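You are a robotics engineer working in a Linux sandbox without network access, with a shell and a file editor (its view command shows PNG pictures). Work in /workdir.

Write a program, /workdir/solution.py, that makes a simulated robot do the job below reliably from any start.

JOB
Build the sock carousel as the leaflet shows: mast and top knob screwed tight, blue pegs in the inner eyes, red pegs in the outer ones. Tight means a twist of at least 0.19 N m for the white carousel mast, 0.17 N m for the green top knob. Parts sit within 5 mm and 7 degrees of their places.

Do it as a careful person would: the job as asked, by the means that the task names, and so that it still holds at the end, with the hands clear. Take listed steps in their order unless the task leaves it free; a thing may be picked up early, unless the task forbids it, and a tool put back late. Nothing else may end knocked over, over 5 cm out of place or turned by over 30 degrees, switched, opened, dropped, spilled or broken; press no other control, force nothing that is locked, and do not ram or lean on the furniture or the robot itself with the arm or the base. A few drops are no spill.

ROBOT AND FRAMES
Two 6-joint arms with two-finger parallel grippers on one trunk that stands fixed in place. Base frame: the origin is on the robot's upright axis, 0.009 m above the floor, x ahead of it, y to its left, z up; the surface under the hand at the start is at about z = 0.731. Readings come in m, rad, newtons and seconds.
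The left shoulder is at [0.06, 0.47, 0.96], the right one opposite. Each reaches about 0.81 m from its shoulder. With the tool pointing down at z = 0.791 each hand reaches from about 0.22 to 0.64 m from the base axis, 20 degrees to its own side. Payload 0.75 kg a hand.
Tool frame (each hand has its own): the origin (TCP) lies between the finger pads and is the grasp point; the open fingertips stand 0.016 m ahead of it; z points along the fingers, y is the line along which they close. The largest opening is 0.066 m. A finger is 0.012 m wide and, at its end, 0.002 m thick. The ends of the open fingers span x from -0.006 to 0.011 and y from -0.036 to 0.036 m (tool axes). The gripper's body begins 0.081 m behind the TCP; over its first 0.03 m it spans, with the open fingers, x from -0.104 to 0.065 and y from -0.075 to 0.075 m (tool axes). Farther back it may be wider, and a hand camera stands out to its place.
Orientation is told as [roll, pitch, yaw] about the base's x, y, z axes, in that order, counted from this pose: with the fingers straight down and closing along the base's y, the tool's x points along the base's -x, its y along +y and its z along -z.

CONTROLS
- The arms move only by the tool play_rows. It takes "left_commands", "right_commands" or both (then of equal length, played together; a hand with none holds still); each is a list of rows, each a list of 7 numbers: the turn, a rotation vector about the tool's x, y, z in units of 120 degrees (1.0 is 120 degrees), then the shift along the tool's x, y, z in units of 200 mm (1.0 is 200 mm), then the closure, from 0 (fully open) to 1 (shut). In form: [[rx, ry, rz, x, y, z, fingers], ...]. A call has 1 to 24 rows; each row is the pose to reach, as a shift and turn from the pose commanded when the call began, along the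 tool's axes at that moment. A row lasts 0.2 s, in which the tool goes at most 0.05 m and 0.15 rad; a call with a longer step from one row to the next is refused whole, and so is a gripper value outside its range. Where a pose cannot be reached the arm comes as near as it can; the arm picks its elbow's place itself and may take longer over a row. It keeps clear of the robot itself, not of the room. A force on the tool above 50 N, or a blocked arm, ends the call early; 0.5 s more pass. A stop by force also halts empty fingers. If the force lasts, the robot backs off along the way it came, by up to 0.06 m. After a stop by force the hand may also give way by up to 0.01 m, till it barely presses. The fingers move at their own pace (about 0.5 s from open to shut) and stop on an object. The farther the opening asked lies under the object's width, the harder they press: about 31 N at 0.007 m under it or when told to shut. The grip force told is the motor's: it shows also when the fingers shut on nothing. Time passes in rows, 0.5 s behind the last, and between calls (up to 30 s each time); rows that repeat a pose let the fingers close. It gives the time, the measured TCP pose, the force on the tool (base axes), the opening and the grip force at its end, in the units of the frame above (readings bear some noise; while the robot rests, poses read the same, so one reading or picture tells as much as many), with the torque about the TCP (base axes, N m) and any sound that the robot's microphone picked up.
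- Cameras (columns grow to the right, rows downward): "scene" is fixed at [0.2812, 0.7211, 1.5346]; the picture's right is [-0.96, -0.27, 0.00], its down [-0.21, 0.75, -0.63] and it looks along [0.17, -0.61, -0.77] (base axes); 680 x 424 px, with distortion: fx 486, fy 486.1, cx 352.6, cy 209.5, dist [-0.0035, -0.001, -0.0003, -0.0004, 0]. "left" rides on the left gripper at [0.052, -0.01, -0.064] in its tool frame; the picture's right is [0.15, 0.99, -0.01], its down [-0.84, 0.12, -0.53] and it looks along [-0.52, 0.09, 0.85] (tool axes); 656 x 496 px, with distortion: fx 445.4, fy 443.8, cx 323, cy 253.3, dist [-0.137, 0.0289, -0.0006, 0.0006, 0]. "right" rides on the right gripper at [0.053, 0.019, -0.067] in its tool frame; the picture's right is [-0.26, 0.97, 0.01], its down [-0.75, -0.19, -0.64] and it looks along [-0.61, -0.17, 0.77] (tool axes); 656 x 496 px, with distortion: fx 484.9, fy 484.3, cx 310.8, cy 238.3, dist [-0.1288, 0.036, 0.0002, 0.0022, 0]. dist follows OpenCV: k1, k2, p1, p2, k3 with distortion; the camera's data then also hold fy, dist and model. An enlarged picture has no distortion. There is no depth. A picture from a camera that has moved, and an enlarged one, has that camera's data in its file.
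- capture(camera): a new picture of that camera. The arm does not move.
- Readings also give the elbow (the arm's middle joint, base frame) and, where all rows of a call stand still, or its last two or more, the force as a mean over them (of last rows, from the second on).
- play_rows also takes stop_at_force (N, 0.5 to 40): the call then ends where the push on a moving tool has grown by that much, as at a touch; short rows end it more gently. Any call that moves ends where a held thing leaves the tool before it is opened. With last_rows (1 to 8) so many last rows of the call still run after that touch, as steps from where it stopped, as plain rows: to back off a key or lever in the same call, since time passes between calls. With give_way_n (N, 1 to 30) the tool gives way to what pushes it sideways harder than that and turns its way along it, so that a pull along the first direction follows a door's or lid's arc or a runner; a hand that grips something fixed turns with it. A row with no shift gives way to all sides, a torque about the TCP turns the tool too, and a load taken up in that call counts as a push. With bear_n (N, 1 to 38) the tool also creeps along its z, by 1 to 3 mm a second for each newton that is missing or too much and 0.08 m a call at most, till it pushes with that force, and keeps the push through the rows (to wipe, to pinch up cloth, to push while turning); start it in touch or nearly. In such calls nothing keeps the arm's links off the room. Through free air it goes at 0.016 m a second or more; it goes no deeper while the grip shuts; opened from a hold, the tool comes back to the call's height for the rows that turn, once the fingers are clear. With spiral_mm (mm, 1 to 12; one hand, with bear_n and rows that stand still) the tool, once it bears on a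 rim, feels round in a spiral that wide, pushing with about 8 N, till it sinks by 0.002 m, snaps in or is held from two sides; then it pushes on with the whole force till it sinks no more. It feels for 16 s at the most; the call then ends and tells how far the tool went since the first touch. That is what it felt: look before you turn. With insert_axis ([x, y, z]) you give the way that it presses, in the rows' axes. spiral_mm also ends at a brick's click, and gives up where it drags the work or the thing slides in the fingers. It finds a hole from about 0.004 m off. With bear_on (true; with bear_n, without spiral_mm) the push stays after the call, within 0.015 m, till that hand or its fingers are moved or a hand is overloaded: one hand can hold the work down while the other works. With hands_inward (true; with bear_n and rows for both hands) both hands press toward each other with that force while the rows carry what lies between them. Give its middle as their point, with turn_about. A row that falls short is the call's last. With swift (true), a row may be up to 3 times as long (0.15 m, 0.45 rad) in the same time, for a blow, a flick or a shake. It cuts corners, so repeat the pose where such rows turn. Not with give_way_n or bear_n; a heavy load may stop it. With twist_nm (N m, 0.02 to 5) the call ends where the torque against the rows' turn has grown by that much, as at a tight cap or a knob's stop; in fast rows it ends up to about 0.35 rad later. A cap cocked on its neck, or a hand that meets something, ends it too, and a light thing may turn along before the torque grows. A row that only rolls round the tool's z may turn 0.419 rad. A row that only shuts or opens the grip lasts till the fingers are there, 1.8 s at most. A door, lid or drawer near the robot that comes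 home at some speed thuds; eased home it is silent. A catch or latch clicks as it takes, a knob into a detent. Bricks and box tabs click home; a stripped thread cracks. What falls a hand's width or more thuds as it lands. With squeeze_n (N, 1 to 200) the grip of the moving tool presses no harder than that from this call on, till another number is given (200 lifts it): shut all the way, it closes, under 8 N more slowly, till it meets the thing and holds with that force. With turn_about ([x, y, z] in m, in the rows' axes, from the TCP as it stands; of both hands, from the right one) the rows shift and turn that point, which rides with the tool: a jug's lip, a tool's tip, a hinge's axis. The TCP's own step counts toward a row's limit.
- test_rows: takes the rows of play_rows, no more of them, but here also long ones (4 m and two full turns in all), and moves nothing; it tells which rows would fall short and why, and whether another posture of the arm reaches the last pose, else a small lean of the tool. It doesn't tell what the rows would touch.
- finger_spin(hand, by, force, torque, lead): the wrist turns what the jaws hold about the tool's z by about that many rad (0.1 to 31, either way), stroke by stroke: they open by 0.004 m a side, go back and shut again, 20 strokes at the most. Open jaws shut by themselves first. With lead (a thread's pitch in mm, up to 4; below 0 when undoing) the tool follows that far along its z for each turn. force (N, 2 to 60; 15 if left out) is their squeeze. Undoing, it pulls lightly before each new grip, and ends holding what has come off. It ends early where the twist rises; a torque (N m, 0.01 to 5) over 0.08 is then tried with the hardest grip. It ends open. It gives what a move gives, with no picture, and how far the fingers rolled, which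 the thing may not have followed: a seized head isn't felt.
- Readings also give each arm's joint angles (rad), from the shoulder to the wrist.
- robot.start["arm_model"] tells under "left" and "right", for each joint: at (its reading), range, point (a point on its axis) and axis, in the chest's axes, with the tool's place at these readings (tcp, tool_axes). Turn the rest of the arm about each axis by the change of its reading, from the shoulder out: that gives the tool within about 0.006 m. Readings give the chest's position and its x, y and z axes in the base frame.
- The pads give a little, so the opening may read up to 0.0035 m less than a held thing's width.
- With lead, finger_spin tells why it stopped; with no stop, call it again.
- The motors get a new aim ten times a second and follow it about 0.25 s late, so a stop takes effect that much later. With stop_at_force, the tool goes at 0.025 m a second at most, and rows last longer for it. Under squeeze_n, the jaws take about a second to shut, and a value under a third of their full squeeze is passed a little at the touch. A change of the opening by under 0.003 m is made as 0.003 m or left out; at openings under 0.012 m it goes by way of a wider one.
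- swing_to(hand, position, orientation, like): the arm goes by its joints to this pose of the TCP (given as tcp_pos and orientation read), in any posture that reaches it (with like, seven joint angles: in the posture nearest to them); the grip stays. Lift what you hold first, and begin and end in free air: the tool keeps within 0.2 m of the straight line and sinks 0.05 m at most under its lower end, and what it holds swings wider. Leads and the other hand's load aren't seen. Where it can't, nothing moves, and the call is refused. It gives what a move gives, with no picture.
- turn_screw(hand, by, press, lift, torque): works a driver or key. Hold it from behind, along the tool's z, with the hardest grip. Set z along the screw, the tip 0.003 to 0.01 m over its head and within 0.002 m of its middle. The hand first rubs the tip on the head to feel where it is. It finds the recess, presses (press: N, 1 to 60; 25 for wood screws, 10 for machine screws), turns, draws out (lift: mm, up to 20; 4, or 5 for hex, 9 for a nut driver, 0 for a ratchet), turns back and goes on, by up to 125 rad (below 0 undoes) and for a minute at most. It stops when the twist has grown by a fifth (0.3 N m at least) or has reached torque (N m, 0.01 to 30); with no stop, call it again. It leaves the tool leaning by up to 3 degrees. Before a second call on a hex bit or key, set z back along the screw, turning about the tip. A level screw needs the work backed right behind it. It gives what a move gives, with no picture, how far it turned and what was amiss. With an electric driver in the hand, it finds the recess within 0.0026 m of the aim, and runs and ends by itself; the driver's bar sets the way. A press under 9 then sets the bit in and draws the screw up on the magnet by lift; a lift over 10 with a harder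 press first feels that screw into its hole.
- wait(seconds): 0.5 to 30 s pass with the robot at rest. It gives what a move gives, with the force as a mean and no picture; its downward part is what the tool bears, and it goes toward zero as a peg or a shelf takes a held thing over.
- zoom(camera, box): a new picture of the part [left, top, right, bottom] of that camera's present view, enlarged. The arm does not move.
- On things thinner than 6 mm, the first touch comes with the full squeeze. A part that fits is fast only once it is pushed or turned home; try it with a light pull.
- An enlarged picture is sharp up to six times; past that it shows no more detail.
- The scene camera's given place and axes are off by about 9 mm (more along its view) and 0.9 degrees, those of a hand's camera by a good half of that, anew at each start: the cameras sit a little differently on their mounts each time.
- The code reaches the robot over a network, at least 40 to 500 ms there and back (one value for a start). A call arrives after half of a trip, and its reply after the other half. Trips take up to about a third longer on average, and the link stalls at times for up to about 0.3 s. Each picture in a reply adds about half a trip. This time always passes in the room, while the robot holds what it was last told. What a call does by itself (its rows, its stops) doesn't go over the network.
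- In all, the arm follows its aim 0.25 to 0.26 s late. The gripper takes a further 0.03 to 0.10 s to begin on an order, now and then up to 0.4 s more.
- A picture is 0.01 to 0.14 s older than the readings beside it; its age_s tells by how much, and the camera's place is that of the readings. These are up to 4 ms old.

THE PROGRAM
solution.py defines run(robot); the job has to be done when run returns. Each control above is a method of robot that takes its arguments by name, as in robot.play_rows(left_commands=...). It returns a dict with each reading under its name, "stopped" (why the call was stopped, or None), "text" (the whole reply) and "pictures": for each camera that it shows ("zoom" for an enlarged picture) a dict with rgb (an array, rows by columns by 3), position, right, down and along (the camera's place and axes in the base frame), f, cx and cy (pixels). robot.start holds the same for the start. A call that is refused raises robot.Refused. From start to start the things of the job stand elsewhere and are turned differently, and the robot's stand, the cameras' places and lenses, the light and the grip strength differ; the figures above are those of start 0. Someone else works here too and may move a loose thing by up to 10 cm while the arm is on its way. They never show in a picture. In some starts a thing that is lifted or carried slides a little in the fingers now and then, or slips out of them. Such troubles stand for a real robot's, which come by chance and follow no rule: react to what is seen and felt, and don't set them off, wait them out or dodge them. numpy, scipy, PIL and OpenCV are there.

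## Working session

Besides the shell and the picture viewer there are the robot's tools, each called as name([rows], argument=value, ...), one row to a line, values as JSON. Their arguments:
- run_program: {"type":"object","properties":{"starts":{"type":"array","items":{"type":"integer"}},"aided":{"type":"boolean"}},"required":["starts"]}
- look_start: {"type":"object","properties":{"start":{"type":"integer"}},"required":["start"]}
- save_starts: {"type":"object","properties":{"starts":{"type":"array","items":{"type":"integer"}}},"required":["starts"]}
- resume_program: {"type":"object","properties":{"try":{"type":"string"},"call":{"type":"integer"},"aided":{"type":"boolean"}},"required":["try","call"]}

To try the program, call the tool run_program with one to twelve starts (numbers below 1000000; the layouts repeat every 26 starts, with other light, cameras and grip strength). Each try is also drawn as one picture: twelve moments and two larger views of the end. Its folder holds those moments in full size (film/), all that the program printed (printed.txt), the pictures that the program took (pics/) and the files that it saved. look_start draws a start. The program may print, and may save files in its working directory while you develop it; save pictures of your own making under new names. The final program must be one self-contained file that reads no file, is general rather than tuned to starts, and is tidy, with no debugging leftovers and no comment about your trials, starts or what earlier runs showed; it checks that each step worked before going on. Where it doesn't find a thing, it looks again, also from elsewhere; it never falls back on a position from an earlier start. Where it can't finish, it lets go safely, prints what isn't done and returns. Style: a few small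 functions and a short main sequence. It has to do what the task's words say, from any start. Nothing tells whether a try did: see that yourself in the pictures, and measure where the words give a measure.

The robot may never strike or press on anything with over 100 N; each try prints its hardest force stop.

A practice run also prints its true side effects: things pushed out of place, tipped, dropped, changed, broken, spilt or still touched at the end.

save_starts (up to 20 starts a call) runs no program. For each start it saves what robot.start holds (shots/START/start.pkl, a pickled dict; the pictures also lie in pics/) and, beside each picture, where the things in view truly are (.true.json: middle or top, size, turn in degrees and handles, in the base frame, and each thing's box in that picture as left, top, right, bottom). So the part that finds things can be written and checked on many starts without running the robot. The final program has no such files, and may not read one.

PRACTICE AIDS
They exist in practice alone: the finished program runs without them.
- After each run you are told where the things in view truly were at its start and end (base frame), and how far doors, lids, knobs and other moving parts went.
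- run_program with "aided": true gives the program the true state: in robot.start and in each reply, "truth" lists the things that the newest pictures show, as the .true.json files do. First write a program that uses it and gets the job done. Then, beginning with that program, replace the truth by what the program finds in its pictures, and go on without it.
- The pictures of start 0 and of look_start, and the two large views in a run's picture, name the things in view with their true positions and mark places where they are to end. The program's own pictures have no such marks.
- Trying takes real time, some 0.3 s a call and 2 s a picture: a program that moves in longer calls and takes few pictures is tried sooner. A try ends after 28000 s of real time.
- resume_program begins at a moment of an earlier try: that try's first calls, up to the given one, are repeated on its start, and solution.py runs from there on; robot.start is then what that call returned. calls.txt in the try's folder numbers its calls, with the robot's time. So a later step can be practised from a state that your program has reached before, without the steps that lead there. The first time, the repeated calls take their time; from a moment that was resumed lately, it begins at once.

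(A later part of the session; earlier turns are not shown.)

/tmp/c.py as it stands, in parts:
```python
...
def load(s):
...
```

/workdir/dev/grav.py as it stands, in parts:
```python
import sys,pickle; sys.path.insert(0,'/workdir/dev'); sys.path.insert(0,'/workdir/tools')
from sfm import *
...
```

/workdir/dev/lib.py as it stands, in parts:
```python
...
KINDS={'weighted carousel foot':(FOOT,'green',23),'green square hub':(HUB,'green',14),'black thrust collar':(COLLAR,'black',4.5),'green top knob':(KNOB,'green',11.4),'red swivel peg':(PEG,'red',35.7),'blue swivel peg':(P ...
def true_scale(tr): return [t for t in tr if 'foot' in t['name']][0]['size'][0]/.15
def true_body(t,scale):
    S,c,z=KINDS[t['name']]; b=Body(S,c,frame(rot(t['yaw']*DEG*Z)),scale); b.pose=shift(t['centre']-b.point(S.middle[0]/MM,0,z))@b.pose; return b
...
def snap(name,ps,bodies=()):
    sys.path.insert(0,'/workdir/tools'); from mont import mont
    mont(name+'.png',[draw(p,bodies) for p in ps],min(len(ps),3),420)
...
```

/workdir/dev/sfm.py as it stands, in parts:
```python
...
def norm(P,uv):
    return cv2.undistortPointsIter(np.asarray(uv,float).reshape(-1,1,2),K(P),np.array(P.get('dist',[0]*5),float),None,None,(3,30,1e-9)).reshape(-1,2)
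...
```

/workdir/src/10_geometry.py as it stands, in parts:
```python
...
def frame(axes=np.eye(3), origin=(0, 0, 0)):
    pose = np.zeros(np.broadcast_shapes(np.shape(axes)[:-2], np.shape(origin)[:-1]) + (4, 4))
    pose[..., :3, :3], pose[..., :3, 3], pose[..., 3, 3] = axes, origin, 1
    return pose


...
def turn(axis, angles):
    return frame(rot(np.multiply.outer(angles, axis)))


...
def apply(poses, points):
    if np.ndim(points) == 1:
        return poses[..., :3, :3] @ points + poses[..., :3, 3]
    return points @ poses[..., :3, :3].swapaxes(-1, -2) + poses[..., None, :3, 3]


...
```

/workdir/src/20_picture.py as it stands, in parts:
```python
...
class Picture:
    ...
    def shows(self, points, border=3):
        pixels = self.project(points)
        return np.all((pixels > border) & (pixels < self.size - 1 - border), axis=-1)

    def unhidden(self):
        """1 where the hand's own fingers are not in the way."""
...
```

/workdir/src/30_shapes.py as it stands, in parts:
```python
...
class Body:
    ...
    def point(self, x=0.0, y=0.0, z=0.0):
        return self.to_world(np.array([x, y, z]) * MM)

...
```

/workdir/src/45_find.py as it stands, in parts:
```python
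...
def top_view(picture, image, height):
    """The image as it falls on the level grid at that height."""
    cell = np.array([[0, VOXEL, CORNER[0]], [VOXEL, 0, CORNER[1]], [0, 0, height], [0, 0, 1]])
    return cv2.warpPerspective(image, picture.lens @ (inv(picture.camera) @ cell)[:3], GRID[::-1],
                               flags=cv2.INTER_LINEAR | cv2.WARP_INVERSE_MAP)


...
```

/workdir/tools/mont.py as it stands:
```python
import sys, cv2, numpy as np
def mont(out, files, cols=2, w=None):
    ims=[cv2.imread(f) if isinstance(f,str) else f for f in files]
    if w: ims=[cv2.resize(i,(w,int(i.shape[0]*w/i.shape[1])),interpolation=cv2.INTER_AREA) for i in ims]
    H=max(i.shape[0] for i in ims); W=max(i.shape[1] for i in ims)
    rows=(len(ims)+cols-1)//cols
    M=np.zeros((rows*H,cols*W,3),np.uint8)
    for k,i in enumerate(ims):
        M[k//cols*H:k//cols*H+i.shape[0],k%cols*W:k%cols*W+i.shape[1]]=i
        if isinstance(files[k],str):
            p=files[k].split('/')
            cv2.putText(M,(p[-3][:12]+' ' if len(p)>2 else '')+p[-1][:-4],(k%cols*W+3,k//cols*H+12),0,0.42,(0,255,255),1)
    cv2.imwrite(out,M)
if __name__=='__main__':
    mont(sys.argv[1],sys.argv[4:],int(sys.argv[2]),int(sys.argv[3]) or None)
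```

View /workdir/view/tv.png

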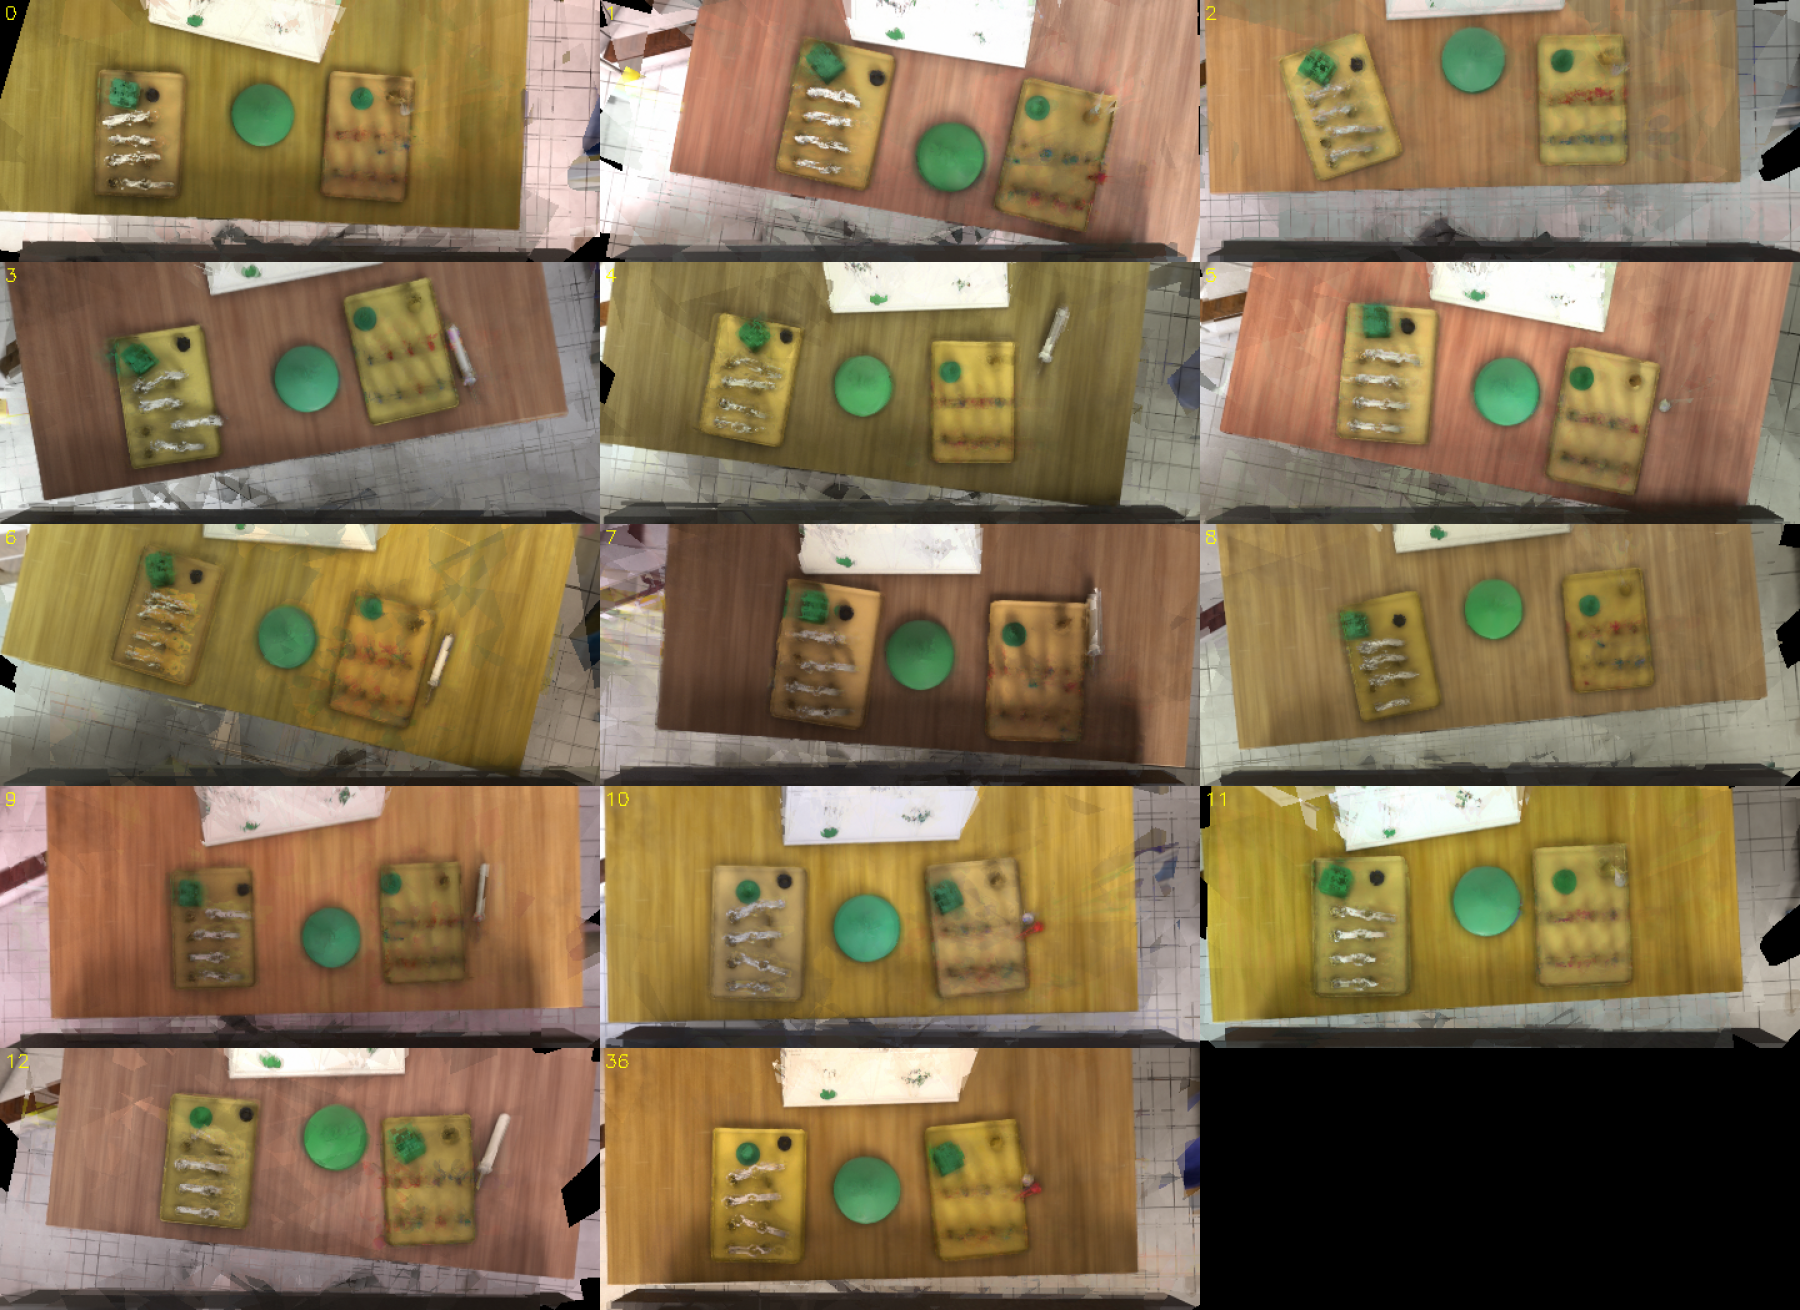

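```bash
cd /workdir && cat > /tmp/tv.py <<'E'
import sys; sys.path[:0]=['/workdir/dev','/workdir/tools']
from lib import *
from mont import mont
ims=[]
for s in map(int,sys.argv[2:]):
    H,P,spots,tr=pickle.load(open(f'cache/s{s}','rb'))
    ft=[t for t in tr if 'foot' in t['name']][0]; z=ft['centre'][2]-.023*true_scale(tr)
    if s<3: print([(t['name'],t['size']) for t in tr if t['name'] not in KINDS],true_scale(tr))
    print(s,[(t['name'][-4:],t['tilt']) for t in tr if t['name'] in KINDS and t['tilt']>12])
    V=np.array([top_view(p,np.dstack([np.log(cv2.blur(p.rgb,(3,3))+8.0).astype(np.float32),p.unhidden()]),z+.005) for p in P])
    m=np.ma.median(np.ma.array(V[...,:3],mask=np.repeat(V[...,3:]<.99,3,-1)),0).filled(0)
    g=norm(ndimage.gaussian_gradient_magnitude(m,1,axes=(0,1)),axis=2) if False else norm(np.dstack([ndimage.gaussian_gradient_magnitude(m[...,c],1) for c in range(3)]),axis=2)
    wood=m[...,0]-m[...,2]
    im=np.dstack([np.clip(wood*300,0,255),np.clip(g*2500,0,255),(g>.035)*255]).astype(np.uint8)[::-1,::-1].copy()
    cv2.putText(im,str(s),(3,15),0,.5,(0,255,255)); ims.append(im)
mont(sys.argv[1],ims,3,600)
E
python /tmp/tv.py view/tv.png 0 1 2 3 4 5 6 7 8 9 10 11 12 36 2>&1 | grep -v Warn; python -c "import scipy,numpy,cv2,sys;print(scipy.__version__,numpy.__version__,cv2.__version__,sys.version)"
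```

```text
[] 0.98
0 []
[] 1.08
1 []
[] 1.0
2 []
3 [('mast', 88)]
4 [('mast', 88)]
5 []
6 [('mast', 88)]
7 [('mast', 88)]
8 []
9 [('mast', 88)]
10 [(' peg', 97)]
11 []
12 [('mast', 88)]
36 [(' peg', 98)]
1.16.1 2.3.5 4.12.0 3.13.15 (main, Aug  5 2026, 12:25:43) [GCC 15.3.0]
```

View /workdir/view/tv.png

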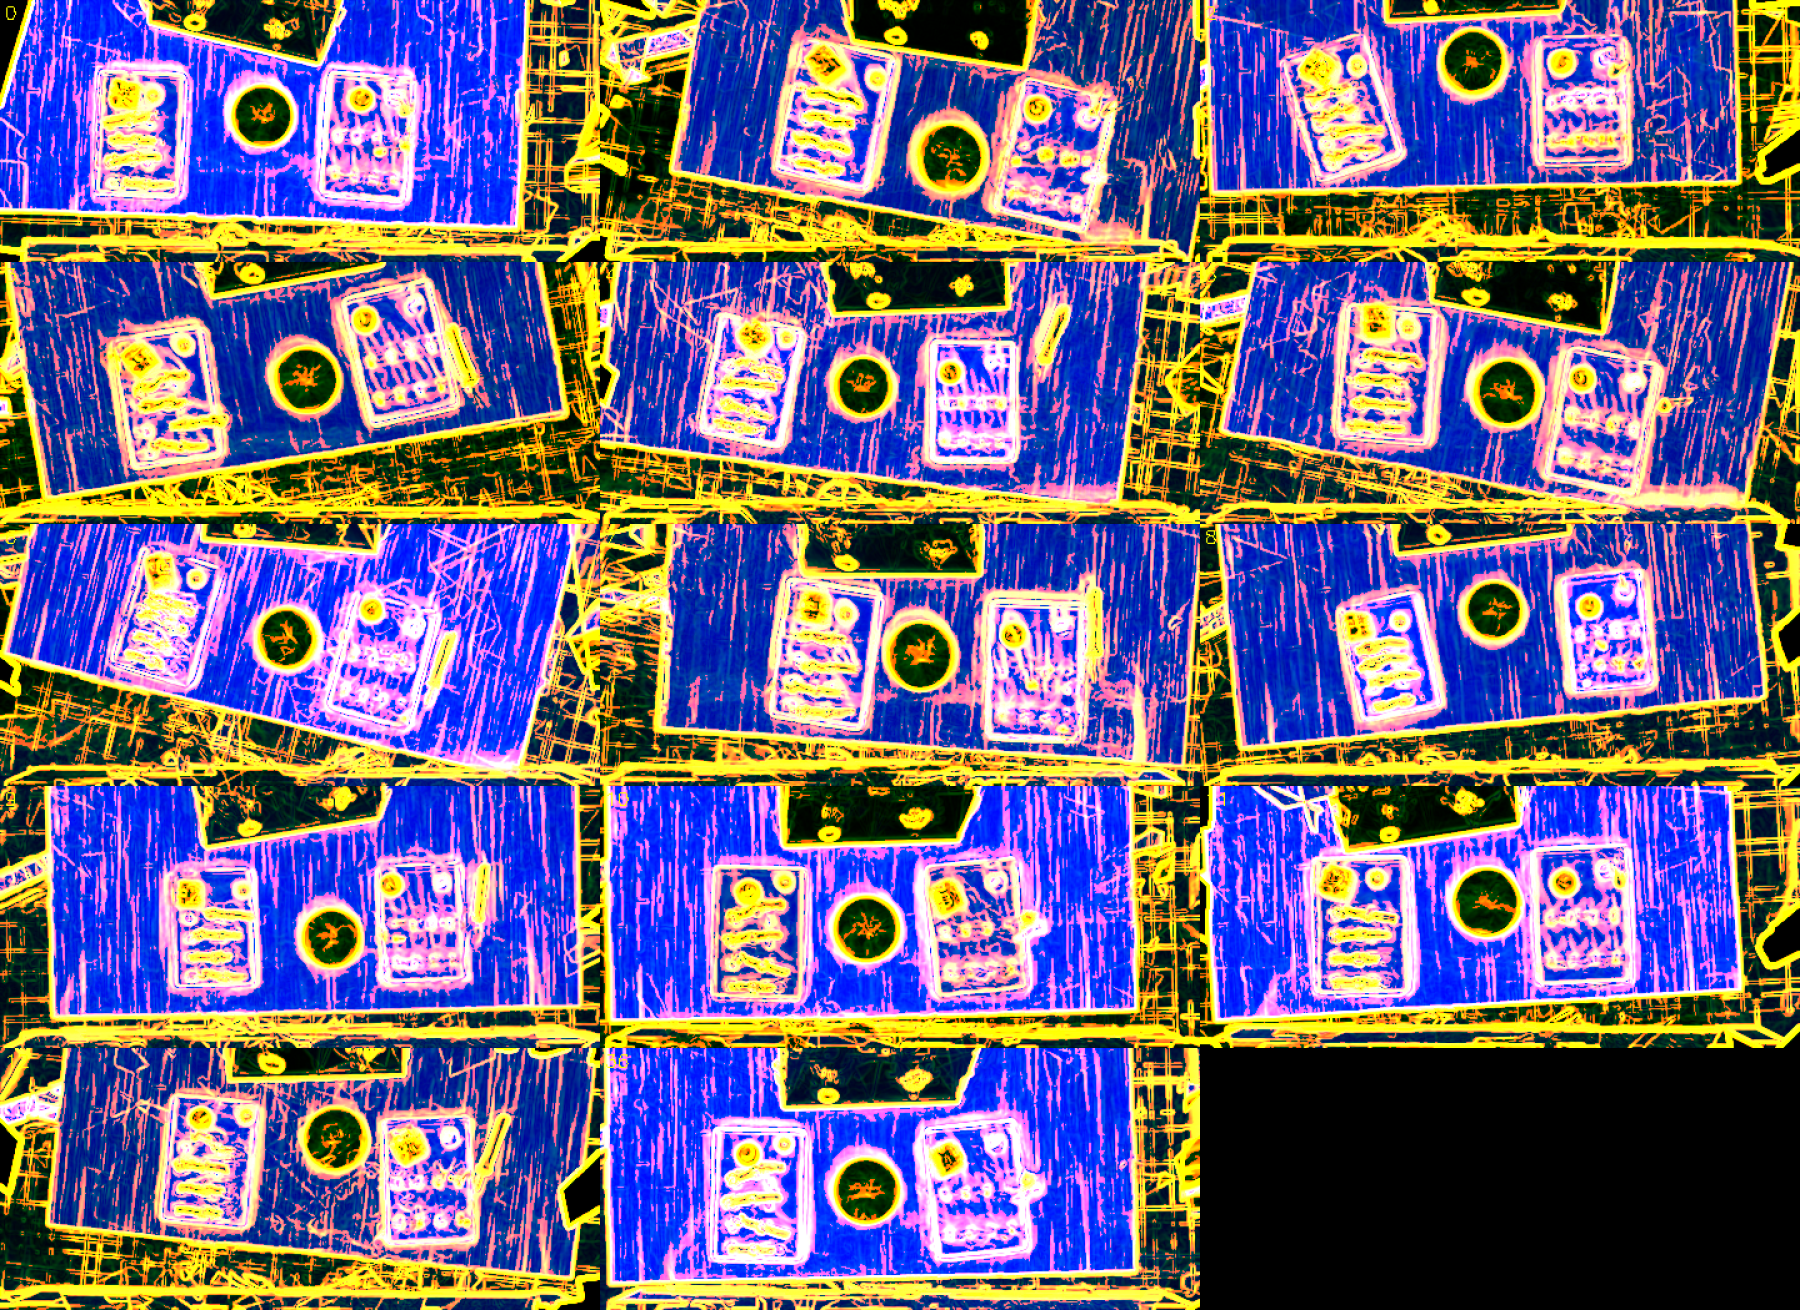

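```bash
cd /workdir && cat > /tmp/tr.py <<'E'
import sys; sys.path[:0]=['/workdir/dev','/workdir/tools']
from lib import *
from mont import mont
H,P,spots,tr=pickle.load(open('cache/s5','rb'))
ims=[]
for nm in('blue','arm'):
    c=np.mean([t['centre'] for t in tr if nm in t['name']],0)
    ps=sorted([p for p in P if p.shows(c,120)],key=lambda p:norm(p.camera[:3,3]-c))[:2]
    ims+=[cv2.resize(p.rgb[...,::-1],None,fx=1.3,fy=1.3) for p in ps]
mont('view/a.png',ims,2)
E
python /tmp/tr.py; grep -h -i -o '"name": "[^"]*"' shots/*/pics/*.true.json | sort | uniq -c
```

```text
     99 "name": "black thrust collar"
    393 "name": "blue swivel peg"
     99 "name": "green square hub"
      3 "name": "green top knob"
    396 "name": "red swivel peg"
     99 "name": "weighted carousel foot"
    396 "name": "white carousel arm"
     99 "name": "white carousel mast"
```

View /workdir/view/a.png

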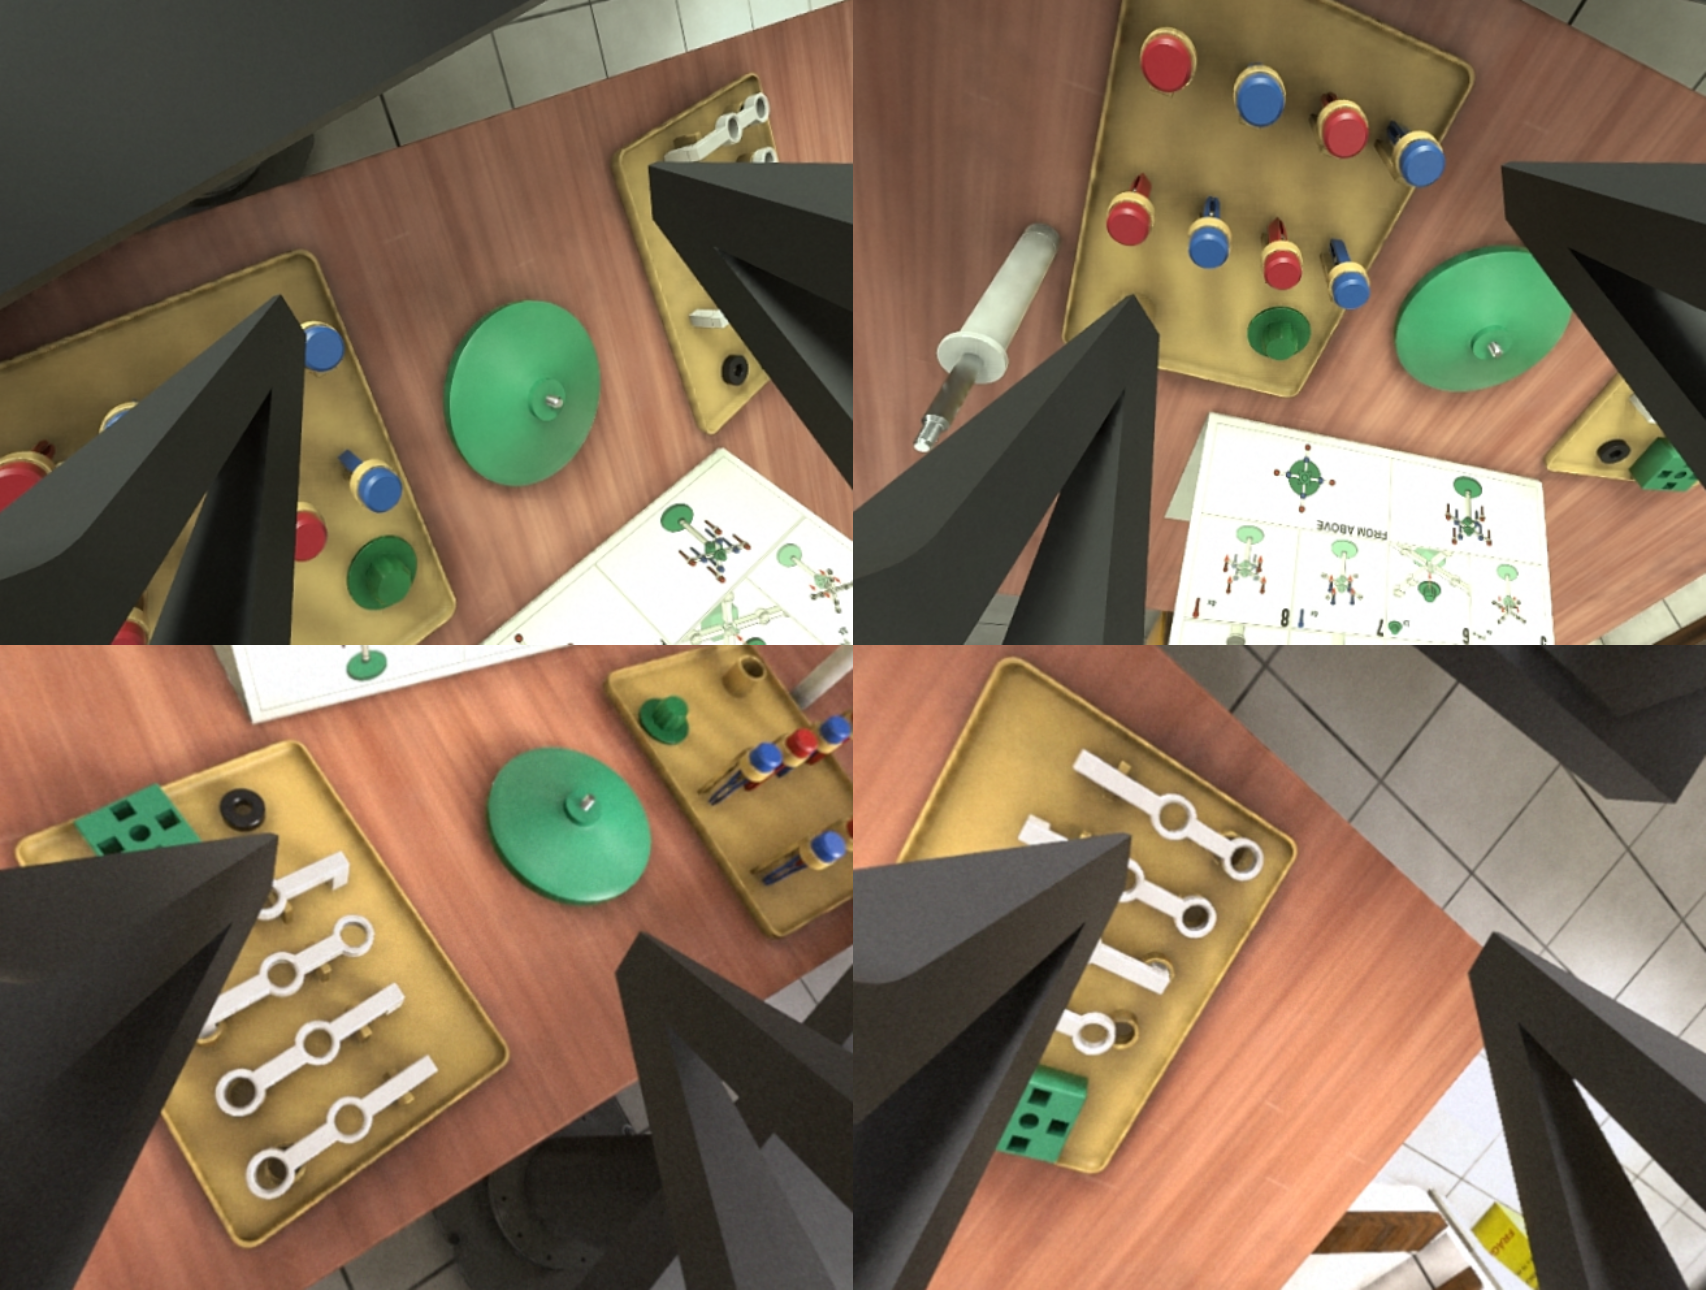

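```bash
cd /workdir
cat > /tmp/tv.py <<'E'
import sys; sys.path[:0]=['/workdir/dev','/workdir/tools']
from lib import *
from mont import mont
CELLS=CORNER+VOXEL*np.moveaxis(np.indices(GRID),0,-1)
def plan_view(pictures,height):
    views=np.array([top_view(p,np.dstack([np.log(cv2.blur(p.rgb,(3,3))+np.float32(8)),p.unhidden()]),height) for p in pictures])
    return np.ma.median(np.ma.array(views,mask=np.repeat(views[...,3:]<.99,4,-1)),0).filled(0)[...,:3]
def table_mask(view,foot):
    warmth=cv2.blur(view[...,0]-view[...,2],(3,3))
    around=abs(norm(CELLS-foot.point()[:2],axis=2)-.09*foot.scale)<5*MM
    labels=ndimage.label(ndimage.binary_opening(warmth>.55*np.median(warmth[around]),iterations=3))[0]
    return ndimage.binary_fill_holes(labels==np.bincount(labels[around])[1:].argmax()+1)
def tray(view,where,size):
    edges=np.minimum(norm(ndimage.gaussian_gradient_magnitude(view,1,axes=(0,1)),axis=2),.1)*where
    best=(-9,)
    for a in np.arange(-40,40)*DEG:
        k=np.zeros((141,141),np.float32); c=apply(turn(Z,a),np.array([[1,1,0],[1,-1,0],[-1,-1,0],[-1,1,0]])*[*size,0]/2)
        cv2.polylines(k,[np.int32(np.round(c[:,1::-1]/VOXEL+70))],True,1); r=cv2.filter2D(edges,-1,k/k.sum(),borderType=0)
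        if r.max()>best[0]: best=(r.max(),a,CELLS.reshape(-1,2)[r.argmax()],c)
    return best
ims=[];HP=[];AP=[]
for s in map(int,sys.argv[2:]):
    H,P,spots,tr=pickle.load(open(f'cache/s{s}','rb')); sc=true_scale(tr)
    foot=true_body([t for t in tr if 'foot' in t['name']][0],sc); p0=foot.point(); fit(foot,P[::2],reach=8*MM,slack=(0,0,0,.02,.02,.02,0)); off=foot.point()-p0
    v=plan_view(P,foot.point()[2]+.004); m=table_mask(v,foot); im=np.clip(np.exp(v[...,::-1])-8,0,255).astype(np.uint8); im[~m]//=3
    inner=ndimage.binary_erosion(m,iterations=3)
    for sg in (1,-1):
        w=inner&(sg*(CELLS[...,1]-foot.point()[1])>.08)
        R=[(tray(v,w,np.array([L,W])*sc),L,W) for L,W in ([(.3,.2)] if s>2 else itertools.product((.294,.3,.306,.312),(.194,.2,.206,.212)))]
        b,L,W=max(R,key=lambda r:r[0][0]); print(s,sg,'%.3f'%b[0],L,W,end=' | ')
        cv2.polylines(im,[np.int32(np.round((b[3][:,:2]+b[2]-CORNER)[:,::-1]/VOXEL))],True,(255,0,0))
        T=frame(rot(b[1]*Z),[*b[2],foot.point()[2]])
        if sg<0: HP+=[apply(inv(T),t['centre']+off)/sc*1000 for t in tr if 'peg' in t['name'] or 'mast' in t['name']]
    ims.append(im[::-1,::-1].copy())
im=np.zeros((210,480,3),np.uint8)
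for p in HP: cv2.circle(im,(int(240-p[1]*.7),int(105-p[0]*.7)),1,(255,255,255))
HP=np.array(HP)
for p in HP:
    n=norm(HP[:,:2]-p[:2],axis=1)<5
    if n.sum()>=4: print(n.sum(),HP[n].mean(0),HP[n].std(0)); HP=HP[~n]
mont(sys.argv[1],ims+[im],3,520)
E
python /tmp/tv.py view/tv.png 0 1 2 3 4 5 6 7 8 9 10 11 12 36 2>&1 | grep -v Warn
```

```text
0 1 0.098 0.294 0.194 | 0 -1 0.098 0.294 0.2 | 1 1 0.093 0.294 0.2 | 1 -1 0.094 0.294 0.194 | 2 1 0.091 0.294 0.194 | 2 -1 0.088 0.294 0.212 | 3 1 0.096 0.3 0.2 | 3 -1 0.096 0.3 0.2 | 4 1 0.097 0.3 0.2 | 4 -1 0.098 0.3 0.2 | 5 1 0.094 0.3 0.2 | 5 -1 0.095 0.3 0.2 | 6 1 0.083 0.3 0.2 | 6 -1 0.092 0.3 0.2 | 7 1 0.099 0.3 0.2 | 7 -1 0.098 0.3 0.2 | 8 1 0.089 0.3 0.2 | 8 -1 0.083 0.3 0.2 | 9 1 0.085 0.3 0.2 | 9 -1 0.090 0.3 0.2 | 10 1 0.094 0.3 0.2 | 10 -1 0.094 0.3 0.2 | 11 1 0.094 0.3 0.2 | 11 -1 0.098 0.3 0.2 | 12 1 0.084 0.3 0.2 | 12 -1 0.092 0.3 0.2 | 36 1 0.096 0.3 0.2 | 36 -1 0.095 0.3 0.2 | 9 [-103.37   70.26   43.55] [2.17 1.48 0.43]
8 [-12.49  71.39  43.74] [1.75 1.6  0.45]
9 [-12.88  22.99  43.55] [1.96 1.51 0.43]
9 [-103.19   22.36   43.55] [1.9  1.52 0.43]
7 [-102.44  -74.19   43.54] [2.03 1.31 0.33]
9 [-103.12  -25.58   43.55] [2.07 1.57 0.43]
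9 [-14.17 -25.8   43.65] [1.81 2.17 0.48]
4 [-14.37 -72.01  43.86] [2.09 1.84 0.53]
```

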